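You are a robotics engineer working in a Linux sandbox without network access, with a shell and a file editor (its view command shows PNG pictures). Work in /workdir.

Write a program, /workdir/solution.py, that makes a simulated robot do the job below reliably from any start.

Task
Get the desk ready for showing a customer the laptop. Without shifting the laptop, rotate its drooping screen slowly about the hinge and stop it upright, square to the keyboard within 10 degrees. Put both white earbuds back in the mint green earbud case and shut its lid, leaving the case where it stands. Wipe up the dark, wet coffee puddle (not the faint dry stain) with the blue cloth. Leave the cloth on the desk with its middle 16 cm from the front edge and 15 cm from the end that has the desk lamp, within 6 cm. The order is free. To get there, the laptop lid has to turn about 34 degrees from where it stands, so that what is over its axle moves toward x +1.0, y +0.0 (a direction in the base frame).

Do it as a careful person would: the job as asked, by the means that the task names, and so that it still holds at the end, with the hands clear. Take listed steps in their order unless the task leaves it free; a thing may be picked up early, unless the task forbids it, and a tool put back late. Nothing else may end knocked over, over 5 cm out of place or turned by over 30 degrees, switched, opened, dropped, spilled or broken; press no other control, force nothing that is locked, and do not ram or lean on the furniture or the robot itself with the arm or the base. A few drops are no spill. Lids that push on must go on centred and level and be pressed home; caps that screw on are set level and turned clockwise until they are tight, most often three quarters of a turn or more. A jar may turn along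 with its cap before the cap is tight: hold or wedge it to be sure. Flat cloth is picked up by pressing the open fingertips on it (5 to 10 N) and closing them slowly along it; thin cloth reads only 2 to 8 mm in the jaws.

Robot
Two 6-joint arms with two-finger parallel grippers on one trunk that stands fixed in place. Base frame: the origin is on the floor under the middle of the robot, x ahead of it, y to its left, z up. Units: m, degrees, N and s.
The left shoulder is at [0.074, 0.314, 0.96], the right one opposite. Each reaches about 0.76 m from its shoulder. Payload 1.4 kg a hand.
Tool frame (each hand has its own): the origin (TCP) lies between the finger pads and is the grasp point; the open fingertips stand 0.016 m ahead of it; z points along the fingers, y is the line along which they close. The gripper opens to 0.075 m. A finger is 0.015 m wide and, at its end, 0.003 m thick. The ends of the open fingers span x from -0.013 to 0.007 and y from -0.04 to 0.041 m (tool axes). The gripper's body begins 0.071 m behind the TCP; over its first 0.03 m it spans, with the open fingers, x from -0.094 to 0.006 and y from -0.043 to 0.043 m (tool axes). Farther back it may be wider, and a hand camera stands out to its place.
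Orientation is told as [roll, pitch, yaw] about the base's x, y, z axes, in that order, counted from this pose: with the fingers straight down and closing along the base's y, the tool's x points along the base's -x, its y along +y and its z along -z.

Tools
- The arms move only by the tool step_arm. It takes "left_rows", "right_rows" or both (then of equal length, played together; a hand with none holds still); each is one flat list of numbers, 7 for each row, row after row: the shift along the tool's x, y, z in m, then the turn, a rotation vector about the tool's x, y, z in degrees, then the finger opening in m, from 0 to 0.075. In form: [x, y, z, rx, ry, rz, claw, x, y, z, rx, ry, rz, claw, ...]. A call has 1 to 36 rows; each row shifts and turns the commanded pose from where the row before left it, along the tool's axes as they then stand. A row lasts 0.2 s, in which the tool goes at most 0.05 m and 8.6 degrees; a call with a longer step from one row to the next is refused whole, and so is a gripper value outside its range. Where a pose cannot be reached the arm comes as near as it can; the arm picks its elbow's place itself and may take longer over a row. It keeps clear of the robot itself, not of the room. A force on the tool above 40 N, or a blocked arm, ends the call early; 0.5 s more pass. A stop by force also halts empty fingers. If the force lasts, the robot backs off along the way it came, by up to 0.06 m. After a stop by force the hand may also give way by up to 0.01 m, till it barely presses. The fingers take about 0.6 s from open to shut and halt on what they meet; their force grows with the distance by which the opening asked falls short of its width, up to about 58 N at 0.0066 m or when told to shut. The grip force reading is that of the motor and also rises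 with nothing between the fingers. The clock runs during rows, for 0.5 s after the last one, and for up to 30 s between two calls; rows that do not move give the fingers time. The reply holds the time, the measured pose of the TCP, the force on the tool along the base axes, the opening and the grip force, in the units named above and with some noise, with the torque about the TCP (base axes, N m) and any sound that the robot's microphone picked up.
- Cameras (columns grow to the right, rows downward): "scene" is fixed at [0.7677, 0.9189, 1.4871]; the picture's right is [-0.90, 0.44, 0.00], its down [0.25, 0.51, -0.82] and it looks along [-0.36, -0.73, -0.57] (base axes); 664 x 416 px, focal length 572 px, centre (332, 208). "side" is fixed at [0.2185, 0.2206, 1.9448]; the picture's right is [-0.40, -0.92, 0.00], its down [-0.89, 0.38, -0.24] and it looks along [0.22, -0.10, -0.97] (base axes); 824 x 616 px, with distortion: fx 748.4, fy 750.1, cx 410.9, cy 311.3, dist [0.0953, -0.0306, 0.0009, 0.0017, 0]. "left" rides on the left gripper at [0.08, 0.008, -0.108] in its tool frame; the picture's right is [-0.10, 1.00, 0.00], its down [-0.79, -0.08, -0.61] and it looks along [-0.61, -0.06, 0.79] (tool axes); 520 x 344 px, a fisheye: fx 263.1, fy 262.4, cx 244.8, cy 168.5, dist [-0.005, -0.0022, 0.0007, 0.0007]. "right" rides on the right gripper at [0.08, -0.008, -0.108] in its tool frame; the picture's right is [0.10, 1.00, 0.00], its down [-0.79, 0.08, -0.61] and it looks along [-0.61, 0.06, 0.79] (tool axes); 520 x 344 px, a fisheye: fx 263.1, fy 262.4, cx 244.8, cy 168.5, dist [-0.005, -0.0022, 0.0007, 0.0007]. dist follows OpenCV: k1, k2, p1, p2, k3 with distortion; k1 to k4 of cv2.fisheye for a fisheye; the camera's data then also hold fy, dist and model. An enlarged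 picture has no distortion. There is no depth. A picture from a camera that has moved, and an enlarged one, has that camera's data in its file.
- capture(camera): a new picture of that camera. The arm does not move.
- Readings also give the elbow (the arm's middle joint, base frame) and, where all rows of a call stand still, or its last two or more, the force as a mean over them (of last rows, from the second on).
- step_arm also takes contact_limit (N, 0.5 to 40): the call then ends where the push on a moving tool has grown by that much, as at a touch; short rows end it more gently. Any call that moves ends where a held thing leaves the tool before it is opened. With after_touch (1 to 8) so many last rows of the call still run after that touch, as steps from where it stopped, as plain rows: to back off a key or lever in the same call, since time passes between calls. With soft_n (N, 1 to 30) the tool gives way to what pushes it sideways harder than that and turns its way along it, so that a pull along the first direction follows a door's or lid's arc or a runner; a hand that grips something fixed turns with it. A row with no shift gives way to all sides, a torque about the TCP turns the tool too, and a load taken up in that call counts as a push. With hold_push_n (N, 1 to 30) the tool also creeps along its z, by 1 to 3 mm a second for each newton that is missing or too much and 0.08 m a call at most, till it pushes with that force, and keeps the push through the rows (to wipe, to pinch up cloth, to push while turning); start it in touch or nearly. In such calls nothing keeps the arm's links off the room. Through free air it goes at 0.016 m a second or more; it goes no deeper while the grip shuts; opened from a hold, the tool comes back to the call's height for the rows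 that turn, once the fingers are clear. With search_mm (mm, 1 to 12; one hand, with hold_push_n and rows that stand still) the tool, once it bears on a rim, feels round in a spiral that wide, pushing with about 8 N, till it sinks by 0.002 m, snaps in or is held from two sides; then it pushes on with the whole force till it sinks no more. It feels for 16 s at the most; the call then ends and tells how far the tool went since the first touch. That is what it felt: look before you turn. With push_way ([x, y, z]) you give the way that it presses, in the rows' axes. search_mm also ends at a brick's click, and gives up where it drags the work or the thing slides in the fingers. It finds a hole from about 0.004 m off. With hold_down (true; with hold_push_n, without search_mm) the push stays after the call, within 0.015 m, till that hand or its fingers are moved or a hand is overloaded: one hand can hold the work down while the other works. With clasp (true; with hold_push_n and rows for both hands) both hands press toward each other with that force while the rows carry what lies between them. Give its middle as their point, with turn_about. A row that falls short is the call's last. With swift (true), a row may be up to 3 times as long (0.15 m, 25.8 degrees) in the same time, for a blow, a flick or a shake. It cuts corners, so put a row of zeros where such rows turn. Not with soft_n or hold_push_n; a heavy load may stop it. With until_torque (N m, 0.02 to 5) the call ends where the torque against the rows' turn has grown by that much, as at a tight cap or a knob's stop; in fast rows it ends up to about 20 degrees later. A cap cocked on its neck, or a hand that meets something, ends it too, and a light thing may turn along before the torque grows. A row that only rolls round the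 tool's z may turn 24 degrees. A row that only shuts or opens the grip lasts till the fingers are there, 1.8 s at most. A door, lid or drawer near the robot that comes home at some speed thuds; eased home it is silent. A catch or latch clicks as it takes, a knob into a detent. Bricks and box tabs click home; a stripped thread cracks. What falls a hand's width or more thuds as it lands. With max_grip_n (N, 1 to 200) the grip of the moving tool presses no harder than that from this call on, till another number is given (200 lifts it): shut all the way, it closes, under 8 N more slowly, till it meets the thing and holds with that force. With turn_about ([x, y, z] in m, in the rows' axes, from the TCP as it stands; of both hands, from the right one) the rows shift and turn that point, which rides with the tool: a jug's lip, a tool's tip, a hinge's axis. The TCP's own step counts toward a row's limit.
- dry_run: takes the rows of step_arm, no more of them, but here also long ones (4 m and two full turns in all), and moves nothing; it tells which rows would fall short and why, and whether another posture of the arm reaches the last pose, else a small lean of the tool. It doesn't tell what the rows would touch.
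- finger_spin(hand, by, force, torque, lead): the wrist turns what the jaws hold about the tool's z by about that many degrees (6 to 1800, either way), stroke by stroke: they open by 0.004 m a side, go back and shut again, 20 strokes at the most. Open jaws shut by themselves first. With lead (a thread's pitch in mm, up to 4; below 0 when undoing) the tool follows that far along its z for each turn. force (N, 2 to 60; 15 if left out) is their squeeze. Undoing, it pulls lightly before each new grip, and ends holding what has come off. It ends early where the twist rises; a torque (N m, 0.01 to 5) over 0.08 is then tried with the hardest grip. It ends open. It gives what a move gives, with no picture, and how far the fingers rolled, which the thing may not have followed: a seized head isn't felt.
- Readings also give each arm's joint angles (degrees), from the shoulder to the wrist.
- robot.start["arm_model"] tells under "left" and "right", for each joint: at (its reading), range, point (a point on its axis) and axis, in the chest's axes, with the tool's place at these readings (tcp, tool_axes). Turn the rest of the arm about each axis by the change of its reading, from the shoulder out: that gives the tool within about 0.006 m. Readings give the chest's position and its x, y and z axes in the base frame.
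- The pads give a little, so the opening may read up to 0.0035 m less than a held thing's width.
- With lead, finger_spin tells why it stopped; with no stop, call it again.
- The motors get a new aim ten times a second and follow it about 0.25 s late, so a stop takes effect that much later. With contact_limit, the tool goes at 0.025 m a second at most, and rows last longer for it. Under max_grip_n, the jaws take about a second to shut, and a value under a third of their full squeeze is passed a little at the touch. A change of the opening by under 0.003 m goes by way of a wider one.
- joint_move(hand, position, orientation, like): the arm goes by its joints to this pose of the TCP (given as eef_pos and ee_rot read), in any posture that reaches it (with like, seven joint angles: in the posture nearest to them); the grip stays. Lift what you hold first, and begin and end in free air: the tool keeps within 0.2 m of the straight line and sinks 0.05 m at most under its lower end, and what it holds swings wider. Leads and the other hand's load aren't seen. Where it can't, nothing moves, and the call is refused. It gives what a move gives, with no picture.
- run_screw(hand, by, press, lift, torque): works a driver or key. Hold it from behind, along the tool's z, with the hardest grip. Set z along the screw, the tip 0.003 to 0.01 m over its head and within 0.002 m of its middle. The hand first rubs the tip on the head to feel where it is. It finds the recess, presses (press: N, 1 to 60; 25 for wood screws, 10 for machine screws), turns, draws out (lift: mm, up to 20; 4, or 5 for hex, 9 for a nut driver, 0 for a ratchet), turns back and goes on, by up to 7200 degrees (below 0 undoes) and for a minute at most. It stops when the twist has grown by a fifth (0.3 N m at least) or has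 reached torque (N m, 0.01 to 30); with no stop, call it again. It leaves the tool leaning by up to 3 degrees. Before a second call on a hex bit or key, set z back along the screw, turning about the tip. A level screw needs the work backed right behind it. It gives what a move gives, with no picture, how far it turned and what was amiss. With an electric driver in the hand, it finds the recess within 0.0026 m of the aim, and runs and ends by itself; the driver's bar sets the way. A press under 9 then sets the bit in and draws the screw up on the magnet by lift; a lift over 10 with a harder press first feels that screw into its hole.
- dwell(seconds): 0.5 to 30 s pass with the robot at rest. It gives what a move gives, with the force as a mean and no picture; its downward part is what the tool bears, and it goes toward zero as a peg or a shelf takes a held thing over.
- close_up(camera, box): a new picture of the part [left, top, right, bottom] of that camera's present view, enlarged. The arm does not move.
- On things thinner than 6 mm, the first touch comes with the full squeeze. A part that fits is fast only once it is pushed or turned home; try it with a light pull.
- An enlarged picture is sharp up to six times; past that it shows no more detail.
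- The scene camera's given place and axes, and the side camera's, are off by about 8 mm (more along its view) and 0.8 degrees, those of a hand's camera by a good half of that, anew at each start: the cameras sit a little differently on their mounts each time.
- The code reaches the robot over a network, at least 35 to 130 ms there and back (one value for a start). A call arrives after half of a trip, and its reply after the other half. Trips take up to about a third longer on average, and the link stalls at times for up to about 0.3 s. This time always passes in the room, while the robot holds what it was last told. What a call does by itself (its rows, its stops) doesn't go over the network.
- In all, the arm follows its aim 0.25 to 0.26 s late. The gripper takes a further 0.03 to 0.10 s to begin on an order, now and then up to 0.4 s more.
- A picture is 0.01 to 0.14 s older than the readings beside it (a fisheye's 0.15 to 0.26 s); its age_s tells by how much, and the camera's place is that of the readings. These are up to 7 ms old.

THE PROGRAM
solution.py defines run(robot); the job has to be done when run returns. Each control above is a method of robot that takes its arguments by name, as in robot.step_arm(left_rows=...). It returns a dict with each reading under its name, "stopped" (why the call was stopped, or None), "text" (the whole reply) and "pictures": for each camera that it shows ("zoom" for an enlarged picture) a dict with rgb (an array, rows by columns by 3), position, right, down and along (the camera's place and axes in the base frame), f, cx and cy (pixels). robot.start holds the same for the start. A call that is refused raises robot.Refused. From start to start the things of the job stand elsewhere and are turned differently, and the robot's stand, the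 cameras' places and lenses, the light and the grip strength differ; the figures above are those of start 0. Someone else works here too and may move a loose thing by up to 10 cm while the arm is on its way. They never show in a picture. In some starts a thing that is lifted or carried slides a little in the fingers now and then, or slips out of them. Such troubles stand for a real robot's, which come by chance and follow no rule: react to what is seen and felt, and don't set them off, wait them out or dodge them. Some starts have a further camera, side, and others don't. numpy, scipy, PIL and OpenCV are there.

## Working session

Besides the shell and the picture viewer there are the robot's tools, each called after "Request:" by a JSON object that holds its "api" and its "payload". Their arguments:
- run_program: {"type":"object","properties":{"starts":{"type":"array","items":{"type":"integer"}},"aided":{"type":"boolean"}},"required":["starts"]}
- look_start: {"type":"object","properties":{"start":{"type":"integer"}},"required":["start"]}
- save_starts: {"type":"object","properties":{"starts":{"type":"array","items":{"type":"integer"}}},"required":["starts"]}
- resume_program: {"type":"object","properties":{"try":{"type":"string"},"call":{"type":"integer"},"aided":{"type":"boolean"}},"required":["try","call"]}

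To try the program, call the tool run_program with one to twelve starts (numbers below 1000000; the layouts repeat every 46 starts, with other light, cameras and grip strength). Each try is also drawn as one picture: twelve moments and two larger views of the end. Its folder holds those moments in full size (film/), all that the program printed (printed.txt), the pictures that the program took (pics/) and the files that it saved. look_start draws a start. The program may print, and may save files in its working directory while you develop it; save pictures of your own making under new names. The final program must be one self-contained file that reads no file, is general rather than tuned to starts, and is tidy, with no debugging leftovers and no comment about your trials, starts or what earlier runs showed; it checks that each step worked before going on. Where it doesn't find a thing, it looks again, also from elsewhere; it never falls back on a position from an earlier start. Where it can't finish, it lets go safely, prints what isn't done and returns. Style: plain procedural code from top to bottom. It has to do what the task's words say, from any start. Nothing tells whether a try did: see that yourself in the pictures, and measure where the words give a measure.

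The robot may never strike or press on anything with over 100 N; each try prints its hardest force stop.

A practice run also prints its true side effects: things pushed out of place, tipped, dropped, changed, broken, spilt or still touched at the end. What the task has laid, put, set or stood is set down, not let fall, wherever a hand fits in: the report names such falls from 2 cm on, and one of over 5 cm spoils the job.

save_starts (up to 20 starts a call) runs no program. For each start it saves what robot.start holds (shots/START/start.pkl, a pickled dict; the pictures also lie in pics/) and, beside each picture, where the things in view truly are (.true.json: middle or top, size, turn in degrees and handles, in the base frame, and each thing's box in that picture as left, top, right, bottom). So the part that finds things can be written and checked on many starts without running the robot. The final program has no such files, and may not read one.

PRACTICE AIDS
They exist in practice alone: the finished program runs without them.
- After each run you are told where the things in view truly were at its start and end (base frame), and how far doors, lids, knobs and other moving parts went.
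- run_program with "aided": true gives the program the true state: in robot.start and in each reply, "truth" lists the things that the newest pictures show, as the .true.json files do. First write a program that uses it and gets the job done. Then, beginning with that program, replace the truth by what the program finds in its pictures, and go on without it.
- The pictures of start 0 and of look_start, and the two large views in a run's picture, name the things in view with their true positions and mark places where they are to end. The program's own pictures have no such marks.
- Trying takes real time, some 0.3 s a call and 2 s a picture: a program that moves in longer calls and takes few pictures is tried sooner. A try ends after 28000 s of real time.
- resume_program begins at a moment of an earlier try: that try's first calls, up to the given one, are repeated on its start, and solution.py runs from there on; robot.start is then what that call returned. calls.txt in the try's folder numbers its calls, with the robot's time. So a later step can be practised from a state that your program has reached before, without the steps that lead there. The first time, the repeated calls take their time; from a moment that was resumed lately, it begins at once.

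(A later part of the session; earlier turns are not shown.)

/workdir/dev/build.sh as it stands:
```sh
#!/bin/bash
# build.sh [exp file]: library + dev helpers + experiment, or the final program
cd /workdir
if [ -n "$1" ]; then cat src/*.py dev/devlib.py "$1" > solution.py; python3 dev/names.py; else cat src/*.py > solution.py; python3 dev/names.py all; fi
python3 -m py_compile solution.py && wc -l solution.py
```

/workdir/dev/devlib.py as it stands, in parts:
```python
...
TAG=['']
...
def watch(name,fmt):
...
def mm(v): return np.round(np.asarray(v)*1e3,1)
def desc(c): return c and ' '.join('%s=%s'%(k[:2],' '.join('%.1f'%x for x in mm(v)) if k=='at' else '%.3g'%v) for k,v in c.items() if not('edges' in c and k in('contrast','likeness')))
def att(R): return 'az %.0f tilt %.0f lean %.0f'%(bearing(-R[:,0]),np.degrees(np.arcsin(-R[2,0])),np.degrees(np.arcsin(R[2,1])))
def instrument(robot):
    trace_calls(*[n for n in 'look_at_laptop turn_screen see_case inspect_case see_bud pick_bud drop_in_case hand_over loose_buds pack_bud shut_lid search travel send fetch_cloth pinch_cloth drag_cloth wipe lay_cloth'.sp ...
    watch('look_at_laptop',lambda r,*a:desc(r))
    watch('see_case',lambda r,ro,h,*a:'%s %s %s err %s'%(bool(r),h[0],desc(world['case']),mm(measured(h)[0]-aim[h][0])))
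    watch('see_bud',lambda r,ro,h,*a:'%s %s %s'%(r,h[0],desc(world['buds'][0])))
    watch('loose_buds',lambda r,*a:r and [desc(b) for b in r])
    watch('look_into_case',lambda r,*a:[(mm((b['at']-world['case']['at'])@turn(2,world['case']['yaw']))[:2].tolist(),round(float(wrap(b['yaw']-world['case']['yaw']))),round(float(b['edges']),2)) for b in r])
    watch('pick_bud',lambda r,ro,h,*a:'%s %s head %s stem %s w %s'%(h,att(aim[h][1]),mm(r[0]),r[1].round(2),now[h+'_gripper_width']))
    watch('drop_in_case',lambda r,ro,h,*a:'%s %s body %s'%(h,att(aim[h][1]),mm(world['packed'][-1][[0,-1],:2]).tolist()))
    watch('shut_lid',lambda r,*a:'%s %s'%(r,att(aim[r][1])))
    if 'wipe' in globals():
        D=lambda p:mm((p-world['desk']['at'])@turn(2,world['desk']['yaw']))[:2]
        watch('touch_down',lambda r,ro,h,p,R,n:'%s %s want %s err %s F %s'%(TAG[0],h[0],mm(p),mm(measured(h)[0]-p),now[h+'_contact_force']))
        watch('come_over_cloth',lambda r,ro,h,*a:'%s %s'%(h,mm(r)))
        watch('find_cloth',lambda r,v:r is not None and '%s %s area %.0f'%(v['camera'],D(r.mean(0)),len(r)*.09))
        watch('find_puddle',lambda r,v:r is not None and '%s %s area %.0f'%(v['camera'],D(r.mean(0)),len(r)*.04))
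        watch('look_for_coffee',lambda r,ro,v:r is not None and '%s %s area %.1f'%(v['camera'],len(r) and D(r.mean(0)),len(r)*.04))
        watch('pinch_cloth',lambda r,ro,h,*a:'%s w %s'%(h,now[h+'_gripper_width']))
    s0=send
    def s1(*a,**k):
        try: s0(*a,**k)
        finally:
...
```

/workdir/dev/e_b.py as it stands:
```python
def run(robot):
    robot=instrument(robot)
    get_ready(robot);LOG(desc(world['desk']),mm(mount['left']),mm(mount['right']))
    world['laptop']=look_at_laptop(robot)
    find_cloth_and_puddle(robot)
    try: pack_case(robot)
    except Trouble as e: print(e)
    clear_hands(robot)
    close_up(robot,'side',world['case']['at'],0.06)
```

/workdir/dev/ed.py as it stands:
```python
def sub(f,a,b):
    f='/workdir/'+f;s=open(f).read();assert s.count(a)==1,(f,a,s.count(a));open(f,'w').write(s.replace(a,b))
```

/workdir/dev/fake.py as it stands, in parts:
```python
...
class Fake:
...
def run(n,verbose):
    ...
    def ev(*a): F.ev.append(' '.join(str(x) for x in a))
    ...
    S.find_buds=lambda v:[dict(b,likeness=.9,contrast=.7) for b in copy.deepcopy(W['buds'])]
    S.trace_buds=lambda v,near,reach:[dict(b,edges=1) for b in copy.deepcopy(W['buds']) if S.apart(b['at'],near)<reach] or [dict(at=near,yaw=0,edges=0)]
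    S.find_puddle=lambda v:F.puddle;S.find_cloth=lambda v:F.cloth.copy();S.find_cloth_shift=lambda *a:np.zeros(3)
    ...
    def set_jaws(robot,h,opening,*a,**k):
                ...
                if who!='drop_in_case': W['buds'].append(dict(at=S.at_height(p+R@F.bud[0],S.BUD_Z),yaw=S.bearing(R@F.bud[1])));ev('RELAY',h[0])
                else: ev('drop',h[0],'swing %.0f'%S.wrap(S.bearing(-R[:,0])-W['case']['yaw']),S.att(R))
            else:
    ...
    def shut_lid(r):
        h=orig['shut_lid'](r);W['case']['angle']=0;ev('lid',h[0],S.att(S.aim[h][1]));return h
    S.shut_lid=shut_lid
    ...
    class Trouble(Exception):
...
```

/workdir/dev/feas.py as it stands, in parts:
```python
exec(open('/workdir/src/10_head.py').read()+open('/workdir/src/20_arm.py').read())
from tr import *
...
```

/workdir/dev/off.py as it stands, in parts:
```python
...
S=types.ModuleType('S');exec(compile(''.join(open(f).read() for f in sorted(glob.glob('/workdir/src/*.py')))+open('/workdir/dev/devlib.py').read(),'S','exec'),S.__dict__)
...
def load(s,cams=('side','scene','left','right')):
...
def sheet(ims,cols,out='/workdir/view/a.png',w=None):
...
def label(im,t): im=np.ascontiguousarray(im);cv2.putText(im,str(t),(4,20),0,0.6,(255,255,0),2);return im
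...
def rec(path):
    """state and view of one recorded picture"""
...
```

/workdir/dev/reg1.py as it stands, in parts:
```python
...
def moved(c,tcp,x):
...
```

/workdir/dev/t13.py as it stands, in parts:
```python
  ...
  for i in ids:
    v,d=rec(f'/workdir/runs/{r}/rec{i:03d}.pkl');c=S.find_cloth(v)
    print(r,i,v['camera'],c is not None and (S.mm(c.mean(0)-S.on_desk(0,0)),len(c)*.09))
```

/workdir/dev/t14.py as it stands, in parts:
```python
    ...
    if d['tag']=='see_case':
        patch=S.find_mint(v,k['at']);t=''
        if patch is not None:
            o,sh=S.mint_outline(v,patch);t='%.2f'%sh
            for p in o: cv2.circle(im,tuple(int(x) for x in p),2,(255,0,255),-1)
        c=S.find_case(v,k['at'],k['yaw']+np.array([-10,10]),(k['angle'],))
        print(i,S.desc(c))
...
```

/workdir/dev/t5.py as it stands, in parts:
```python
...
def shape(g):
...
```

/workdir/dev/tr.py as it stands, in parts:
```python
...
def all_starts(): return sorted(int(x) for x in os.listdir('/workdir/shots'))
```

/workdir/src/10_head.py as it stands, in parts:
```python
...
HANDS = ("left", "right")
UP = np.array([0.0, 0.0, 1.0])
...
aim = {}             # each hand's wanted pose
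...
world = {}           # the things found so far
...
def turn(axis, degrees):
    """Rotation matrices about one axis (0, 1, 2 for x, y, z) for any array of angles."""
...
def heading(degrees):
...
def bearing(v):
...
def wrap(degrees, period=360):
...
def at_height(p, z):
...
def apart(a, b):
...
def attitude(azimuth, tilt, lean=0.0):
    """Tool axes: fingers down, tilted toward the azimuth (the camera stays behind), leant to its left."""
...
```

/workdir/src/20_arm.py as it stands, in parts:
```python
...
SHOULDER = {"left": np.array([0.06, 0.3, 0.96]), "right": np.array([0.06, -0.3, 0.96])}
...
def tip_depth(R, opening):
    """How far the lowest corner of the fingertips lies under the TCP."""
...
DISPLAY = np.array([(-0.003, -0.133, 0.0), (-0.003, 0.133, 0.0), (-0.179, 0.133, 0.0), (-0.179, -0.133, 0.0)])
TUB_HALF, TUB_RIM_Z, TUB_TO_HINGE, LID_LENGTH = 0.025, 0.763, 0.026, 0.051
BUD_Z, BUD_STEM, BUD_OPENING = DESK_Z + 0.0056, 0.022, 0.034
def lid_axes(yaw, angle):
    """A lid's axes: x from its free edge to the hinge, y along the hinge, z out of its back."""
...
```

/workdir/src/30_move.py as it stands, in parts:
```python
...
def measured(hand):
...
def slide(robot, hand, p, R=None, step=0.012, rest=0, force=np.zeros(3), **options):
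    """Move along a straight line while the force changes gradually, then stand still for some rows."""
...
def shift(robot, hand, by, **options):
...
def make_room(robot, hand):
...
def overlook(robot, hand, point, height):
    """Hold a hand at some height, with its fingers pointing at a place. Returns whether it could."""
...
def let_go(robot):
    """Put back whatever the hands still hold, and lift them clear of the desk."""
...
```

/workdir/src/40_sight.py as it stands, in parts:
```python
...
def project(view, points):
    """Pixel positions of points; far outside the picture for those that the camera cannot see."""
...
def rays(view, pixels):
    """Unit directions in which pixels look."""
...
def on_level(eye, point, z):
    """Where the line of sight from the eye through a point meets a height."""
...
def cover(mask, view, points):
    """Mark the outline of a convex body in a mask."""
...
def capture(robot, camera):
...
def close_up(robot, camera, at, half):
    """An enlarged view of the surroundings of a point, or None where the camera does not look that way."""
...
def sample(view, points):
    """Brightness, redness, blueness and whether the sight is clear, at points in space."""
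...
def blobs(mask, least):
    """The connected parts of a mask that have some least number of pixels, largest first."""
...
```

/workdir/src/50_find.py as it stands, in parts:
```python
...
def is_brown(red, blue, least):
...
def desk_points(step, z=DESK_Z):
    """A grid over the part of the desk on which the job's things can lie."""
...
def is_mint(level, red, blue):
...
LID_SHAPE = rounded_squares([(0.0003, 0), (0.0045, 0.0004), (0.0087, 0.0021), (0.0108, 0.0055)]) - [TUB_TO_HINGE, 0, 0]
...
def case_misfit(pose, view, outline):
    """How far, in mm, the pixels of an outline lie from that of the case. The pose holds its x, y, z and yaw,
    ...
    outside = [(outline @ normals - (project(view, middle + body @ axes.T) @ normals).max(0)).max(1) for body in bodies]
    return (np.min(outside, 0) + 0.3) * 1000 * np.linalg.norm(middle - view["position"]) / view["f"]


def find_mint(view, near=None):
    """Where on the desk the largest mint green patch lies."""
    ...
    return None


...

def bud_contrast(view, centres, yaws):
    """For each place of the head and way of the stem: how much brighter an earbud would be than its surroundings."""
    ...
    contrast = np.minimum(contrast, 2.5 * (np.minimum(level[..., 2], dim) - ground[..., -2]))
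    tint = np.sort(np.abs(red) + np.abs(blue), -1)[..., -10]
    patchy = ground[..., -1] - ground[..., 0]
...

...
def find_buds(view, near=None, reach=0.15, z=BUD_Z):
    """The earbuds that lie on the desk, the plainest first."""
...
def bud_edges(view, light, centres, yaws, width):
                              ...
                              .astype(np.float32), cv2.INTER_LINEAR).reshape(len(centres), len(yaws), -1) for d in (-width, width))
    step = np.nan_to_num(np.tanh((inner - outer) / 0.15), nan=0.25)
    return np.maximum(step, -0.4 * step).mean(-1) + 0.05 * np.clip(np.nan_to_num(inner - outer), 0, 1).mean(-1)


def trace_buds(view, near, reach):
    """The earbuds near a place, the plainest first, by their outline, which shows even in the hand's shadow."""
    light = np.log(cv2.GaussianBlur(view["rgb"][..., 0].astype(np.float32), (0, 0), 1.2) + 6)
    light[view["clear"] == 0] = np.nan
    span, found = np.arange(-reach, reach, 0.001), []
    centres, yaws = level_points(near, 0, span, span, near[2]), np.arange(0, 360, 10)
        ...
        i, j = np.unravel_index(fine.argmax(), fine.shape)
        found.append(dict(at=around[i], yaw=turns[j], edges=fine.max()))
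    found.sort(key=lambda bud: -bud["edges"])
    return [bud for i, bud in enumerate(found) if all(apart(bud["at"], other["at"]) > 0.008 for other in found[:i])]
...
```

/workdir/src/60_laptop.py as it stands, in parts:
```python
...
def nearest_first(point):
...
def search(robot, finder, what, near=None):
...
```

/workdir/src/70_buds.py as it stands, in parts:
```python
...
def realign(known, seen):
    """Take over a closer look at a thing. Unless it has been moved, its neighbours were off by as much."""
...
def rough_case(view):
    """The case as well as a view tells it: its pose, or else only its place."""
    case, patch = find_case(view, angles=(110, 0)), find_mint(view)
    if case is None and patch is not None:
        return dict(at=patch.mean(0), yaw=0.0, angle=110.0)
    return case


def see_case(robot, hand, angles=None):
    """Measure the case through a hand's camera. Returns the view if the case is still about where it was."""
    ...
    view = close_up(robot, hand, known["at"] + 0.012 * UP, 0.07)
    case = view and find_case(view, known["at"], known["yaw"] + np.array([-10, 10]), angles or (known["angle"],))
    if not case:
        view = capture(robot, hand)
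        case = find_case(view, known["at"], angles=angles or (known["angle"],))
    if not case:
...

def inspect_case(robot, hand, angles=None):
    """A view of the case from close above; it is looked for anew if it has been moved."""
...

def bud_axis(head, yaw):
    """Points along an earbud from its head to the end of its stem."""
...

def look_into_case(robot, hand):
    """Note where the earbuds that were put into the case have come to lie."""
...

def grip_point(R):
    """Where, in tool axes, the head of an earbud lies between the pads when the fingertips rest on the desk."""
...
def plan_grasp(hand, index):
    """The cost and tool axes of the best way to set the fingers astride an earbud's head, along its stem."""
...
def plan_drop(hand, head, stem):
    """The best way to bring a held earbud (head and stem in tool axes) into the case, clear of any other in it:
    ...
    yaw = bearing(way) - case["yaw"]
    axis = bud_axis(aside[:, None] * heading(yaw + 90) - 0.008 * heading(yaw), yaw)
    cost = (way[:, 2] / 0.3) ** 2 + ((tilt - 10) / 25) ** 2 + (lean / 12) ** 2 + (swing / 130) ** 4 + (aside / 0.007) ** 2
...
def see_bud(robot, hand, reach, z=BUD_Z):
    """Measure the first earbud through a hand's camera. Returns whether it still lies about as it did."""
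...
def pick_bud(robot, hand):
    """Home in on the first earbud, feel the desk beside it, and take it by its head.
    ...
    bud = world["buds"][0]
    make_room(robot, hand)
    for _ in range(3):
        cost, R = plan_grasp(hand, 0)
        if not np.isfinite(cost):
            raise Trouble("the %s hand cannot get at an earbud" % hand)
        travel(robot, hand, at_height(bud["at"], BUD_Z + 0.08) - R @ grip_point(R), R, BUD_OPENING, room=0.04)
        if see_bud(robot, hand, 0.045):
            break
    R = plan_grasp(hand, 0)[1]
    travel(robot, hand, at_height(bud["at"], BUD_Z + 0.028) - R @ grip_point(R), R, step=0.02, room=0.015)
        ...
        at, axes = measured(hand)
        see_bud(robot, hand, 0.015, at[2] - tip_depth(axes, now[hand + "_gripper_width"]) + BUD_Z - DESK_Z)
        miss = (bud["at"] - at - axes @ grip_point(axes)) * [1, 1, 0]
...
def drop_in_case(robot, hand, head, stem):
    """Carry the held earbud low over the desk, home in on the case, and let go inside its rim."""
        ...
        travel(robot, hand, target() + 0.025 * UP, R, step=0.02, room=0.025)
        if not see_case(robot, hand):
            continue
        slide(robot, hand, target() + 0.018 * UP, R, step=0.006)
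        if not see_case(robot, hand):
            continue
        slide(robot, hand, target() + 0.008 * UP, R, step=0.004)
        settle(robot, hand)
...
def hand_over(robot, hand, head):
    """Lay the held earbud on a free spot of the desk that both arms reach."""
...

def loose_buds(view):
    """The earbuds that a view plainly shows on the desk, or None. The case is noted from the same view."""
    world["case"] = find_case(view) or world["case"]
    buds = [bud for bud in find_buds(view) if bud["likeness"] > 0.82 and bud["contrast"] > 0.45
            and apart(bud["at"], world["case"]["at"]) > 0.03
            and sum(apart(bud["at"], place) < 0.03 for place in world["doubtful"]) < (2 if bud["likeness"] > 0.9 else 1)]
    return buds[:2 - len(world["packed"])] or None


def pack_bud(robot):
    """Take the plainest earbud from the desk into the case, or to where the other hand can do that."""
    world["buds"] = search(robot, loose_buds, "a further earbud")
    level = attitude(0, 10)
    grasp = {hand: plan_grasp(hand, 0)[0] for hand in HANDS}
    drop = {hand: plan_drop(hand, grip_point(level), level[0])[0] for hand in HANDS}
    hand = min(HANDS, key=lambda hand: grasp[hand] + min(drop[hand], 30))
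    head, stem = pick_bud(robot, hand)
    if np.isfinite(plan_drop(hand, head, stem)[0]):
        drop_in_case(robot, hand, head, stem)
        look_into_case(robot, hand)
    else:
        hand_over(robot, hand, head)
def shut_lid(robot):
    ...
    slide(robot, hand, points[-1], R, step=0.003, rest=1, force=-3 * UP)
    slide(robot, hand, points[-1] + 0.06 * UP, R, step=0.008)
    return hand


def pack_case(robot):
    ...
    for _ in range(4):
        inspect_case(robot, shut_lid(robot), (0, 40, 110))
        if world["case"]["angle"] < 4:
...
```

View /workdir/view/a.png

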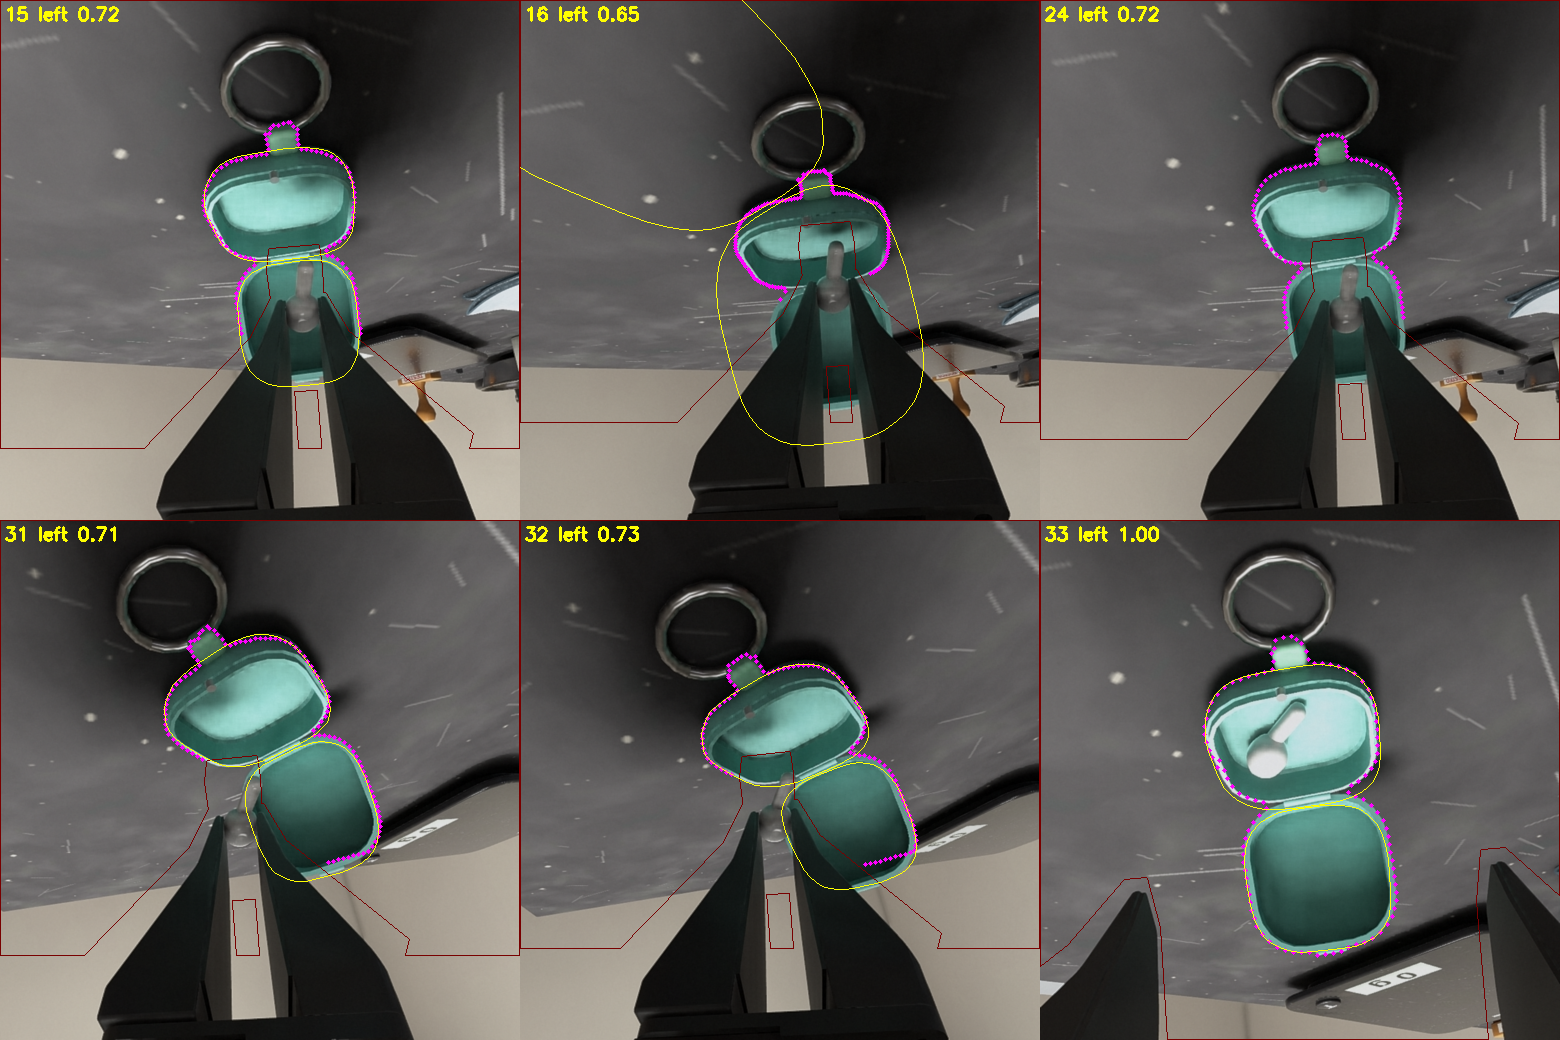

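```bash
cd /workdir/dev; python3 - <<'E'
import re
from ed import sub
s=open('/workdir/src/50_find.py').read()
a=s.index('def find_mint');b=s.index('def bud_contrast')
s=s[:a]+'''def find_mint(view):
    """Where on the desk the largest mint green patch lies."""
    points = desk_points(0.002, TUB_RIM_Z) - 0.06 * heading(world["desk"]["yaw"])
    *colour, clear = sample(view, points)
    mint = ndimage.binary_closing(is_mint(*colour) & clear & (colour[0] > 0.8), iterations=3)
    for blob in blobs(ndimage.binary_opening(ndimage.binary_fill_holes(mint), iterations=2), 150):
        return points[blob].mean(0)
    return None


def mint_outline(view, near):
    """The pixels round what is mint green near a place that nothing hides, and their share of all its outline."""
    level, red, blue, _ = np.moveaxis(cv2.GaussianBlur(view["layers"], (0, 0), 0.6), -1, 0)
    millimetre = view["f"] / np.linalg.norm(near - view["position"]) / 1000
    region, hull = np.zeros((2,) + level.shape, np.uint8)
    cover(region, view, near + 0.012 * UP + 0.085 * heading(np.arange(0, 360, 20)) @ view["axes"].T)
    gap = np.ones((int(2 * millimetre + 1) | 1,) * 2)
    parts = blobs(cv2.morphologyEx(region * is_mint(level, red, blue), cv2.MORPH_CLOSE, gap), 60 * millimetre ** 2)
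    if not parts:
        return np.zeros((0, 2)), 0.0
    cv2.fillConvexPoly(hull, cv2.convexHull(np.argwhere(sum(parts))[:, ::-1].astype(np.int32)), 1)
    mask = cv2.morphologyEx(hull * (np.any(parts, 0) | (view["rgb"][..., 1] > 235)), cv2.MORPH_CLOSE, gap)
    outline = np.vstack(cv2.findContours(mask, cv2.RETR_EXTERNAL, cv2.CHAIN_APPROX_NONE)[0])[:, 0]
    clear = cv2.erode(view["clear"], np.ones((int(3 * millimetre + 2) | 1,) * 2), borderValue=0)[outline[:, 1], outline[:, 0]] > 0
    return outline[clear][::clear.sum() // 120 + 1], clear.mean()


def find_case(view, known=None, angles=(LID_OPEN,)):
    """The case's pose from its outline. A hand's camera also tells how high it lies for that hand."""
    near = known["at"] if known else find_mint(view)
    outline, share = ([], 0) if near is None else mint_outline(view, near)
    if share < 0.45:
        return None
    size, eye = np.array([0.001, 0.001, 0.001, 2, 2, 2, 2]), view["position"]
    hold = np.array([0, 0, 150, 0, 0.2, 0.7, 0.7] if view["camera"] in HANDS else [0, 0, 3000, 0, 0.15, 5, 5])

    def fit_from(pose, angle, lenient):
        def errors(d):
            off = case_misfit(pose + d * size, view, outline)
            return np.append(off / (1 + (off / 0.8) ** 2) ** lenient, hold * (pose + d * size - [0, 0, TUB_RIM_Z, 0, angle, 0, 0]))
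        fit = least_squares(errors, np.zeros(7), max_nfev=30)
        return fit.cost, pose + fit.x * size, angle

    starts = [(known["at"], known["yaw"], angle) for angle in angles] if known else []
    for yaw, angle in itertools.product([known["yaw"]] if known else range(0, 360, 45), angles):
        middle = 0.45 * (TUB_TO_HINGE * heading(yaw) + lid_axes(yaw, angle) @ LID_SHAPE.mean(0)) - 0.003 * UP
        starts.append((on_level(eye, eye + rays(view, outline).mean(0), TUB_RIM_Z + middle[2]) - middle, yaw, angle))
    fits = [fit_from(np.array([*place, yaw, angle, 0, 0]), angle, 0.25) for place, yaw, angle in starts]
    pose = fit_from(*min(fits, key=lambda fit: fit[0])[1:], 0.47)[1]
    misfit = np.percentile(np.abs(case_misfit(pose, view, outline)), 70)
    if misfit > 0.8 + np.linalg.norm(near - eye) or abs(pose[2] - TUB_RIM_Z) > 0.02:
        return None
    return dict(at=pose[:3], yaw=pose[3], angle=pose[4], misfit=misfit, share=share)


'''+s[b:]
open('/workdir/src/50_find.py','w').write(s)
sub('src/20_arm.py','TUB_HALF, TUB_RIM_Z, TUB_TO_HINGE, LID_LENGTH = 0.025, 0.763, 0.026, 0.051','TUB_HALF, TUB_RIM_Z, TUB_TO_HINGE, LID_OPEN = 0.025, 0.763, 0.026, 110.0')
sub('src/70_buds.py','''    case, patch = find_case(view, angles=(110, 0)), find_mint(view)
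    if case is None and patch is not None:
        return dict(at=patch.mean(0), yaw=0.0, angle=110.0)
''','''    case, place = find_case(view, angles=(LID_OPEN, 0)), find_mint(view)
    if case is None and place is not None:
        return dict(at=place, yaw=0.0, angle=LID_OPEN)
''')
sub('src/70_buds.py','''def see_case(robot, hand, angles=None):''','''def see_case(robot, hand, angles=(LID_OPEN,)):''')
sub('src/70_buds.py','''    case = view and find_case(view, known["at"], known["yaw"] + np.array([-10, 10]), angles or (known["angle"],))
''','''    case = view and find_case(view, known, angles)
''')
sub('src/70_buds.py','''find_case(view, known["at"], angles=angles or (known["angle"],))''','''find_case(view, None, angles)''')
sub('src/70_buds.py','''def inspect_case(robot, hand, angles=None):''','''def inspect_case(robot, hand, angles=(LID_OPEN,)):''')
sub('src/70_buds.py','(0, 40, 110)','(0, 40, LID_OPEN)')
sub('dev/t14.py','''        patch=S.find_mint(v,k['at']);t=''
''','''        patch=k['at'];t=''
''')
sub('dev/t14.py',"S.find_case(v,k['at'],k['yaw']+np.array([-10,10]),(k['angle'],))","S.find_case(v,k,(0,40,110))")
E
python3 t14.py 021_start3 3 520 15 16 24 31 32 33; python3 t14.py 021_start8 3 520 14 15 16 23 24 25 26 27; cat > t4.py <<'E'
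from off import *
import time
R={c:[] for c in('side','scene','left','right')};t=time.time()
for s in all_starts():
    V,W,th=load(s);S.world['desk']=W['desk']
    if 'case' not in W: continue
    for k,v in V.items():
        c=S.find_case(v,angles=(110,0))
        if c:
            e=(S.apart(c['at'],W['case']['at'])*1e3,abs(S.wrap(c['yaw']-W['case']['yaw'])),abs(c['angle']-110.5),c['misfit']);R[k].append(e)
            if e[1]>10 or e[2]>12: print(s,k,np.round(e,1),round(c['share'],2),end='; ')
        elif k in('side','scene') and S.sample(v,W['case']['at']+0.04*S.heading(np.arange(0,360,30)))[3].all(): print(s,k,'miss',end='; ')
print()
for k,e in R.items(): print(k,len(e),np.median(e,0),np.max(e,0))
print(time.time()-t)
E
python3 t4.py
```

```text
15 at=497.6 -142.7 754.5 ya=-39.8 an=108 mi=0.795 sh=0.557
16 None
24 at=498.2 -142.7 754.9 ya=320 an=108 mi=0.785 sh=0.526
31 at=498.0 -143.0 755.5 ya=-38 an=110 mi=0.669 sh=0.693
32 at=500.7 -142.0 756.4 ya=-38.2 an=114 mi=0.63 sh=0.692
33 at=493.5 -141.2 755.3 ya=-39.5 an=108 mi=0.639 sh=1
14 at=501.4 -35.7 771.2 ya=195 an=111 mi=0.37 sh=0.583
15 at=502.6 -36.8 771.9 ya=195 an=110 mi=0.379 sh=0.614
16 at=504.7 -32.0 773.3 ya=198 an=111 mi=0.347 sh=0.943
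23 at=503.6 -32.6 770.9 ya=194 an=110 mi=0.37 sh=0.564
24 at=503.5 -32.8 771.2 ya=194 an=110 mi=0.285 sh=0.674
25 at=505.9 -33.1 773.8 ya=198 an=112 mi=0.333 sh=0.912
26 at=503.3 -29.7 761.8 ya=193 an=110 mi=0.359 sh=1
27 at=499.3 -30.7 768.9 ya=197 an=-3.36 mi=0.232 sh=1
0 side miss; 1 scene miss; 2 scene miss; 3 side miss; 3 right [ 13.7   2.1 119.7   0.6] 0.46; 4 side miss; 4 scene miss; 5 side miss; 5 scene miss; 6 side miss; 6 scene miss; 7 scene miss; 8 scene miss; 9 side miss; 10 side miss; 10 scene miss; 11 side miss; 13 side miss; 13 scene [36.7 92.2 98.7  1.6] 1.0; 14 side miss; 16 side miss; 17 scene miss; 18 right [ 12.4   2.3 116.5   1. ] 0.56; 19 scene miss; 20 side miss; 21 side miss; 22 scene miss; 24 scene miss; 25 side miss; 25 scene miss; 26 scene miss; 27 scene miss; 29 side miss; 29 scene miss; 33 side miss; 33 scene miss; 36 side miss; 37 side miss; 37 scene miss; 38 scene miss; 39 scene miss; 40 side miss; 40 scene miss; 41 scene miss; 42 scene miss; 43 side miss; 43 scene miss; 44 scene [ 32.5  97.6 104.    1.4] 1.0; 45 right [ 12.6   5.4 117.3   0.7] 0.51; 46 side miss; 47 side miss; 99 scene miss; 145 side miss; 123456 side miss; 123456 scene miss; 654321 scene miss; 
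side 29 [9.9477 2.2654 4.4246 1.6773] [25.8819  4.8679  8.5342  2.2286]
scene 29 [15.6915  4.0079  3.4414  1.6204] [ 37.8513  97.6207 103.9917   2.208 ]
left 4 [23.1041  1.4016  0.9237  0.9688] [24.8598  8.2844  4.5627  1.1814]
right 38 [14.2781  2.1978  2.0038  0.692 ] [ 30.5118   6.4055 119.6612   1.2493]
247.67339754104614
```

```bash
cd /workdir/dev; python3 - <<'E'
from ed import sub
sub('src/50_find.py','''    return (np.min(outside, 0) + 0.3) * 1000 * np.linalg.norm(middle - view["position"]) / view["f"]''','''    return (np.min(outside, 0) - 0.8) * 1000 * np.linalg.norm(middle - view["position"]) / view["f"] + 0.3''')
sub('src/50_find.py','if share < 0.45:','if share < (0.35 if known else 0.6):')
sub('src/50_find.py','misfit > 0.8 + np.linalg.norm(near - eye) or','misfit > 1.0 + np.linalg.norm(near - eye) or')
sub('src/50_find.py','''    step = np.nan_to_num(np.tanh((inner - outer) / 0.15), nan=0.25)
    return np.maximum(step, -0.4 * step).mean(-1) + 0.05 * np.clip(np.nan_to_num(inner - outer), 0, 1).mean(-1)
''','''    step = np.nan_to_num(np.tanh((inner - outer) / 0.15), nan=0.25)
    shown = (np.arange(edge.shape[1]) < 20) | (np.linalg.norm(np.cross(edge, sight), axis=-1) > 0.0076)
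    return ((np.maximum(step, -0.4 * step) + 0.05 * np.clip(np.nan_to_num(inner - outer), 0, 1)) * shown).sum(-1) / shown.sum(-1)
''')
sub('src/50_find.py','''def trace_buds(view, near, reach):
    """The earbuds near a place, the plainest first, by their outline, which shows even in the hand's shadow."""
    light = np.log(cv2.GaussianBlur(view["rgb"][..., 0].astype(np.float32), (0, 0), 1.2) + 6)
    light[view["clear"] == 0] = np.nan
''','''def trace_buds(view, near, reach, in_case=False):
    """The earbuds near a place, the plainest first, by their outline, which shows even in the hand's shadow.
    On the desk they stand out by being lighter, in the case by being less green."""
    red, green = np.moveaxis(np.log(cv2.GaussianBlur(view["rgb"][..., :2].astype(np.float32), (0, 0), 1.2) + 6), -1, 0)
    light = np.where(view["clear"] > 0, 2 * (red - green) if in_case else red, np.nan)
''')
E
cat > t11.py <<'E'
from off import *
T=[]
for f in sorted(sum([glob.glob(f'/workdir/runs/{r}*/rec*.pkl') for r in sys.argv[1:]],[])):
    d=pickle.load(open(f,'rb'))
    if d['tag']!='see_bud': continue
    v,d=rec(f);k=d['world']['buds'][0];p,R=S.measured(v['camera'])
    z=S.BUD_Z if p[2]>0.776 else p[2]-S.tip_depth(R,0.034)+0.0056
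    r=S.trace_buds(v,S.at_height(k['at'],z),0.045 if p[2]>.82 else 0.025 if p[2]>.776 else 0.015)
    o=[b['edges'] for b in r[1:] if S.apart(b['at'],r[0]['at'])>0.012]+[0]
    T.append((r[0]['edges'],o[0]))
    if r[0]['edges']<0.98 or o[0]>0.7: print(f[14:],S.desc(r[0]),'other %.2f'%o[0],'known yaw %.0f'%k['yaw'])
print(len(T),np.percentile(T,[0,50,100],axis=0))
E
python3 t11.py 021 018 & python3 t4.py; wait; python3 - <<'E'
from off import *
ims=[]
for r,i in (('021_start8',14),('021_start8',16),('021_start8',24),('021_start8',25),('021_start8',26),('021_start3',31),('021_start3',33),('017_start8',53)):
    v,d=rec(f'/workdir/runs/{r}/rec{i:03d}.pkl');c=S.find_case(v,d['world']['case'])
    b=S.trace_buds(v,c['at']-0.0055*S.UP,0.019,True)[:3];im=v['rgb'].copy()
    for x in b: cv2.polylines(im,[S.project(v,S.bud_axis(x['at'],x['yaw'])).astype(np.int32)],False,(255,0,0),2);cv2.putText(im,'%.2f'%x['edges'],tuple(int(t) for t in S.project(v,x['at'])),0,0.5,(0,0,255),2)
    ims.append(label(im[100:420,100:420],i))
sheet(ims,4,w=380)
E
```

```text
018_start8/rec014.pkl at=563.1 105.8 758.9 ya=210 ed=1.05 other 0.73 known yaw 210
018_start8/rec022.pkl at=562.7 106.9 758.6 ya=214 ed=1.04 other 0.72 known yaw 212
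018_start8/rec029.pkl at=403.1 -73.2 753.3 ya=250 ed=0.963 other 0.69 known yaw 250
018_start8/rec038.pkl at=409.9 -73.4 754.7 ya=246 ed=1.04 other 0.74 known yaw 246
018_start8/rec040.pkl at=409.8 -73.7 755.1 ya=246 ed=1.05 other 0.73 known yaw 246
018_start8/rec041.pkl at=409.7 -73.0 754.8 ya=246 ed=1.05 other 0.76 known yaw 246
018_start8/rec048.pkl at=408.1 -73.2 755.0 ya=248 ed=1.05 other 0.70 known yaw 248
018_start8/rec054.pkl at=409.5 -70.2 754.7 ya=246 ed=1.05 other 0.77 known yaw 246
018_start8/rec056.pkl at=409.8 -70.0 754.8 ya=246 ed=1.05 other 0.73 known yaw 246
018_start8/rec062.pkl at=565.3 104.6 756.8 ya=214 ed=1.05 other 0.78 known yaw 212
018_start8/rec063.pkl at=565.8 104.3 757.1 ya=212 ed=1.05 other 0.71 known yaw 214
018_start8/rec071.pkl at=565.3 100.1 757.2 ya=218 ed=1.05 other 0.71 known yaw 218
021_start3/rec027.pkl at=567.1 88.6 755.6 ya=122 ed=1.04 other 0.70 known yaw 123
021_start3/rec036.pkl at=518.5 38.4 755.6 ya=78 ed=0.97 other 0.00 known yaw 76
021_start3/rec037.pkl at=519.2 33.1 756.2 ya=78 ed=0.888 other 0.56 known yaw 78
021_start3/rec038.pkl at=518.6 34.0 756.2 ya=76 ed=0.825 other 0.00 known yaw 80
021_start3/rec041.pkl at=516.7 36.1 755.6 ya=76 ed=0.936 other 0.45 known yaw 78
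021_start3/rec042.pkl at=517.7 34.6 756.1 ya=78 ed=0.8 other 0.62 known yaw 76
021_start8/rec013.pkl at=563.0 105.2 758.9 ya=210 ed=1.05 other 0.75 known yaw 210
021_start8/rec018.pkl at=402.0 -88.7 755.6 ya=256 ed=1.05 other 0.79 known yaw 255
67 [[0.8    0.    ]
 [1.0463 0.6245]
 [1.05   0.7853]]
9 scene miss; 11 scene miss; 13 scene [ 33.8  90.1 117.6   1.5] 1.0; 23 scene [ 35.1   5.5 116.5   1.4] 1.0; 25 scene miss; 28 scene [11.9 98.8  0.3  1.7] 1.0; 
side 55 [9.7692 0.6069 0.9376 0.8207] [24.4928  2.0934  4.7142  1.4122]
scene 53 [16.4583  1.3222  1.8826  1.1302] [ 44.5284  98.8156 117.5843   2.0862]
left 2 [32.7044  2.0384  2.3979  1.1384] [52.4571  2.109   3.4236  1.1473]
right 36 [10.4783  2.377   1.7514  0.6996] [29.5783  5.7842  5.7706  1.2995]
242.3476266860962
```

View /workdir/view/a.png

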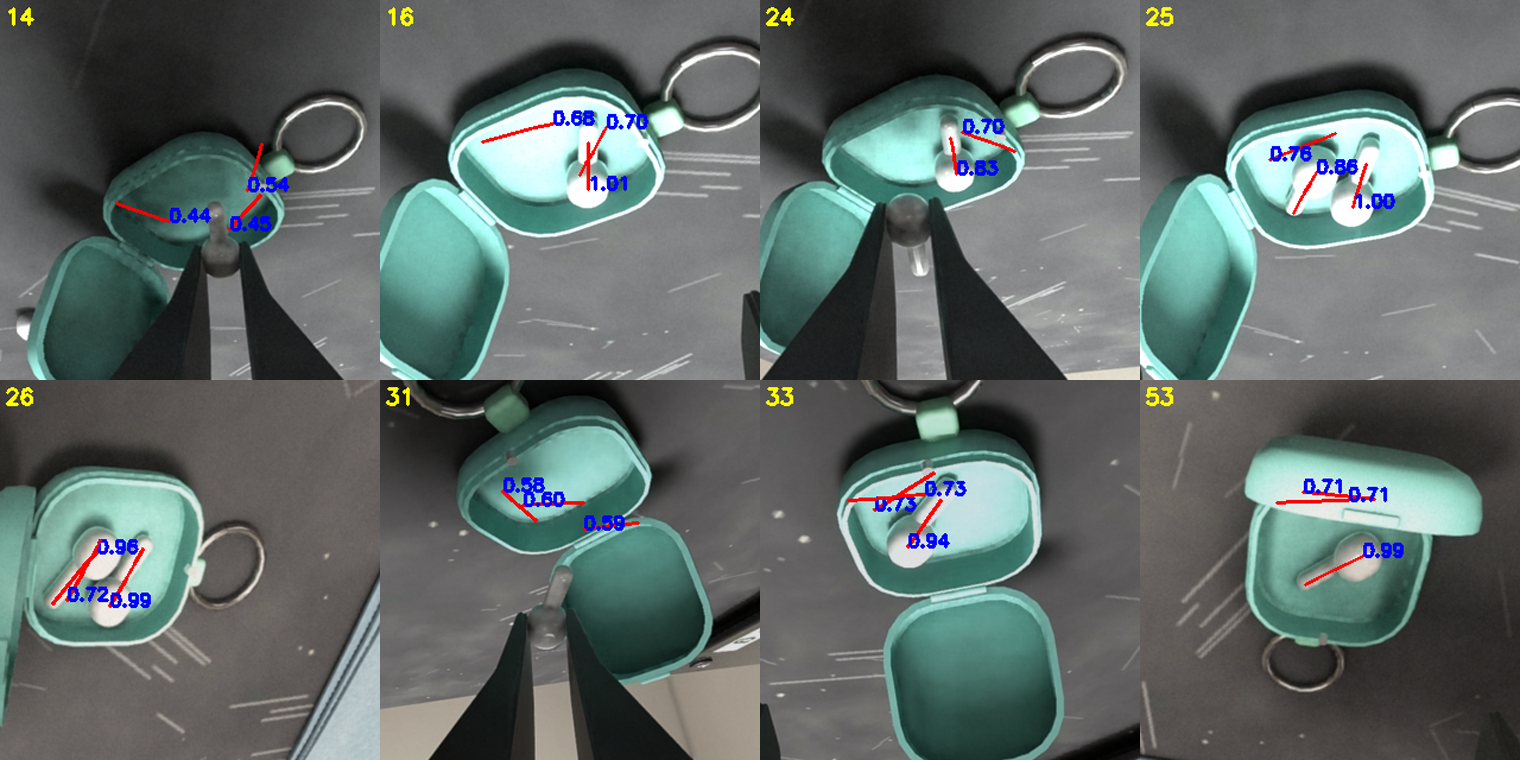

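```bash
cd /workdir/dev; python3 - <<'E'
from ed import sub
sub('src/50_find.py','''    tint = np.sort(np.abs(red) + np.abs(blue), -1)[..., -10]''','''    tint = np.sort((np.abs(red) + np.abs(blue)) * ~(is_brown(red, blue, 0.2) & (red + blue < 0)), -1)[..., -10]''')
sub('src/50_find.py','''        found.append(dict(at=around[i], yaw=turns[j], edges=fine.max()))
''','''        greenness = -sample(view, bud_axis(around[i], turns[j]))[1].mean()
        found.append(dict(at=around[i], yaw=turns[j], edges=fine.max() - in_case * max(greenness - 0.06, 0)))
''')
s=open('/workdir/src/70_buds.py').read()
a=s.index('def bud_axis');b=s.index('def look_into_case');ax=s[a:b];s=s[:a]+s[b:]
sub('src/50_find.py','def bud_contrast(',ax+'def bud_contrast(')
def swap(name,nxt,new):
    global s
    a=s.index('def '+name+'(');b=s.index('def '+nxt+'(') if nxt else len(s);s=s[:a]+new+('\n\n' if nxt else '')+s[b:]
swap('see_case','inspect_case','''def see_case(robot, hand, angles=(LID_OPEN,)):
    """Measure the case through a hand's camera. Returns the view if the case is still about where it was."""
    known = world["case"]
    view = close_up(robot, hand, known["at"] + 0.012 * UP, 0.07)
    case = view and find_case(view, known, angles)
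    if not case:
        shift(robot, hand, 0.03 * UP)
        view = capture(robot, hand)
        case = find_case(view, known, angles) or find_case(view, None, angles)
    if not case:
        raise Trouble("the case is no longer where it was")
    return view if realign(known, case) else None
''')
swap('inspect_case','look_into_case','''def inspect_case(robot, angles=(LID_OPEN,)):
    """A view of the case from close above; it is looked for anew if it has been moved."""
    for _ in range(4):
        place = world["case"]["at"]
        try:
            for height, hand in itertools.product((0.08, 0.14), nearest_first(place)):
                if overlook(robot, hand, place, height):
                    view = see_case(robot, hand, angles)
                    if view:
                        return view
                    break
        except Trouble:
            world["case"] = search(robot, rough_case, "the case", place)
    raise Trouble("the case cannot be made out")
''')
swap('look_into_case','grip_point','''def look_into_case(robot):
    """Note where earbuds lie in the case. One that was put there and does not show is still reckoned with."""
    view, case = inspect_case(robot), world["case"]
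    seen = [bud for bud in trace_buds(view, case["at"] - 0.0055 * UP, 0.019, True) if bud["edges"] > 0.78][:2]
    world["seen in case"] = len(seen)
    if len(seen) >= len(world["packed"]):
        world["packed"] = [(bud_axis(bud["at"], bud["yaw"]) - case["at"]) * [1, 1, 0] @ turn(2, case["yaw"]) for bud in seen]
    return seen
''')
s=s.replace('- 0.008 * heading(yaw), yaw)','- 0.009 * heading(yaw), yaw)')
swap('see_bud','pick_bud','''def see_bud(robot, hand, reach, least=0.7, z=BUD_Z):
    """Measure the first earbud through a hand's camera. Returns whether it still lies about as it did."""
    known = world["buds"][0]
    view = close_up(robot, hand, at_height(known["at"], z), reach + 0.02)
    found = trace_buds(view, at_height(known["at"], z), reach) if view else []
    found = [bud for bud in found if bud["edges"] > max(least, found[0]["edges"] - 0.12)]
    if not found:
        raise Trouble("no earbud lies where one was seen")
    return realign(known, min(found, key=lambda bud: apart(bud["at"], known["at"])))
''')
s=s.replace('''    make_room(robot, hand)
    for _ in range(3):
        cost, R = plan_grasp(hand, 0)''','''    make_room(robot, hand)
    world["doubtful"].append(bud["at"])
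    for _ in range(3):
        cost, R = plan_grasp(hand, 0)''').replace('''        if see_bud(robot, hand, 0.045):
            break
''','''        if see_bud(robot, hand, 0.045, 0.83):
            break
    world["doubtful"].pop()
''').replace('see_bud(robot, hand, 0.015, at[2]','see_bud(robot, hand, 0.015, z=at[2]')
s=s.replace('''        slide(robot, hand, target() + 0.018 * UP, R, step=0.006)
        if not see_case(robot, hand):
            continue
''','''        if apart(target(), aim[hand][0]) > 0.004:
            slide(robot, hand, target() + 0.025 * UP, R, step=0.006)
            if not see_case(robot, hand):
                continue
''')
swap('loose_buds','pack_bud','''def loose_buds(view):
    """The earbuds that a view plainly shows on the desk, or None. The case is noted from the same view."""
    world["case"] = find_case(view, world["case"]) or world["case"]
    buds = [bud for bud in find_buds(view) if bud["likeness"] > 0.82 and bud["contrast"] > 0.45
            and apart(bud["at"], world["case"]["at"]) > 0.03 and min(apart(bud["at"], SHOULDER[h]) for h in HANDS) < 0.7
            and sum(apart(bud["at"], place) < 0.03 for place in world["doubtful"]) < (2 if bud["likeness"] > 0.9 else 1)]
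    return buds[:2 - world["seen in case"]] or None
''')
swap('pack_bud','shut_lid','''def pack_bud(robot):
    """Take the first earbud from the desk into the case, or to where the other hand can do that."""
    level = attitude(0, 10)
    grasp = {hand: plan_grasp(hand, 0)[0] for hand in HANDS}
    drop = {hand: plan_drop(hand, grip_point(level), level[0])[0] for hand in HANDS}
    hand = min(HANDS, key=lambda hand: grasp[hand] + min(drop[hand], 30))
    head, stem = pick_bud(robot, hand)
    if np.isfinite(plan_drop(hand, head, stem)[0]):
        drop_in_case(robot, hand, head, stem)
    else:
        hand_over(robot, hand, head)
''')
s=s.replace('''    if not see_case(robot, hand):
        return hand
''','''    if not see_case(robot, hand, (0, 40, LID_OPEN)):
        return
''').replace('''    slide(robot, hand, points[-1] + 0.06 * UP, R, step=0.008)
    return hand
''','''    slide(robot, hand, points[-1] + 0.06 * UP, R, step=0.008)
''')
swap('pack_case',None,'''def pack_buds(robot):
    """Go on till the case is seen to hold both earbuds, or both were put in and none is left on the desk."""
    reason = None
    look_into_case(robot)
    for _ in range(8):
        try:
            world["buds"] = search(robot, loose_buds, "a further earbud")
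        except Trouble:
            if len(world["packed"]) < 2:
                raise
            return
        try:
            pack_bud(robot)
        except Trouble as trouble:
            reason = trouble
            let_go(robot)
        look_into_case(robot)
        if world["seen in case"] == 2:
            return
    raise Trouble("%d of 2 earbuds are seen in the case: %s" % (world["seen in case"], reason))


def pack_case(robot):
    world.update(packed=[], doubtful=[], buds=[])
    world["case"] = search(robot, rough_case, "the case")
    pack_buds(robot)
    world["buds"] = []
    for _ in range(4):
        shut_lid(robot)
        inspect_case(robot, (0, 40, LID_OPEN))
        if world["case"]["angle"] < 4:
            return
    raise Trouble("the lid of the case stands open by %.0f degrees" % world["case"]["angle"])
''')
open('/workdir/src/70_buds.py','w').write(s)
sub('dev/devlib.py',"    watch('shut_lid',lambda r,*a:'%s %s'%(r,att(aim[r][1])))\n","    watch('settle',lambda r,ro,h,*a:'%s %s %s'%(TAG[0],att(aim[h][1]),mm(measured(h)[0]-aim[h][0])))\n")
sub('dev/fake.py',"S.trace_buds=lambda v,near,reach:[","F.inside=[]\n    S.trace_buds=lambda v,near,reach,ic=False:copy.deepcopy(F.inside) if ic else [")
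sub('dev/fake.py',"else: ev('drop'","else: F.inside.append(dict(at=p+R@F.bud[0],yaw=S.bearing(R@F.bud[1]),edges=1));ev('drop'")
sub('dev/fake.py',"h=orig['shut_lid'](r);W['case']['angle']=0;ev('lid',h[0],S.att(S.aim[h][1]));return h","orig['shut_lid'](r);h=min(S.HANDS,key=lambda h:S.apart(S.aim[h][0],W['case']['at']));W['case']['angle']=0;ev('lid',h[0],S.att(S.aim[h][1]))")
E
python3 fake.py -v 3 34; cd ..; dev/build.sh dev/e_b.py
```

```text
3 t 279 cpu 11 gap 6 slide/pinch_cloth slack -0.5 travel/pick_bud 
   pick r az 80 tilt 24 lean -5 
   drop r swing 0 az -42 tilt 18 lean 0 
   pick l az -42 tilt 24 lean 0 
   drop l swing 0 az -42 tilt 42 lean -0 
   lid r az 48 tilt 20 lean 14 
   DRAG r az -73 tilt -0 lean 40 off 30 len 60 cost 2.4 
   pinch r az 33 tilt 42 lean -0 off 20 
   wipe r az 45 tilt 30 lean 0 cost 0.1 
   lay r az 4 tilt 24 lean -0 off 0
34 t 289 cpu 10 gap 11 slide/shut_lid slack -0.5 travel/pick_bud 
   pick r az 131 tilt 12 lean -12 
   drop r swing 0 az -31 tilt 18 lean -0 
   pick l az -41 tilt 30 lean 0 
   drop l swing -15 az -46 tilt 42 lean 0 
   lid r az -91 tilt -25 lean 5 
   DRAG r az 111 tilt -0 lean -45 off 30 len 80 cost 3.3 
   pinch r az 7 tilt 42 lean -0 off 20 
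   wipe r az 49 tilt 36 lean 0 cost 0.3 
   lay r az -5 tilt 24 lean 0 off 0
undefined: []
1719 solution.py
```

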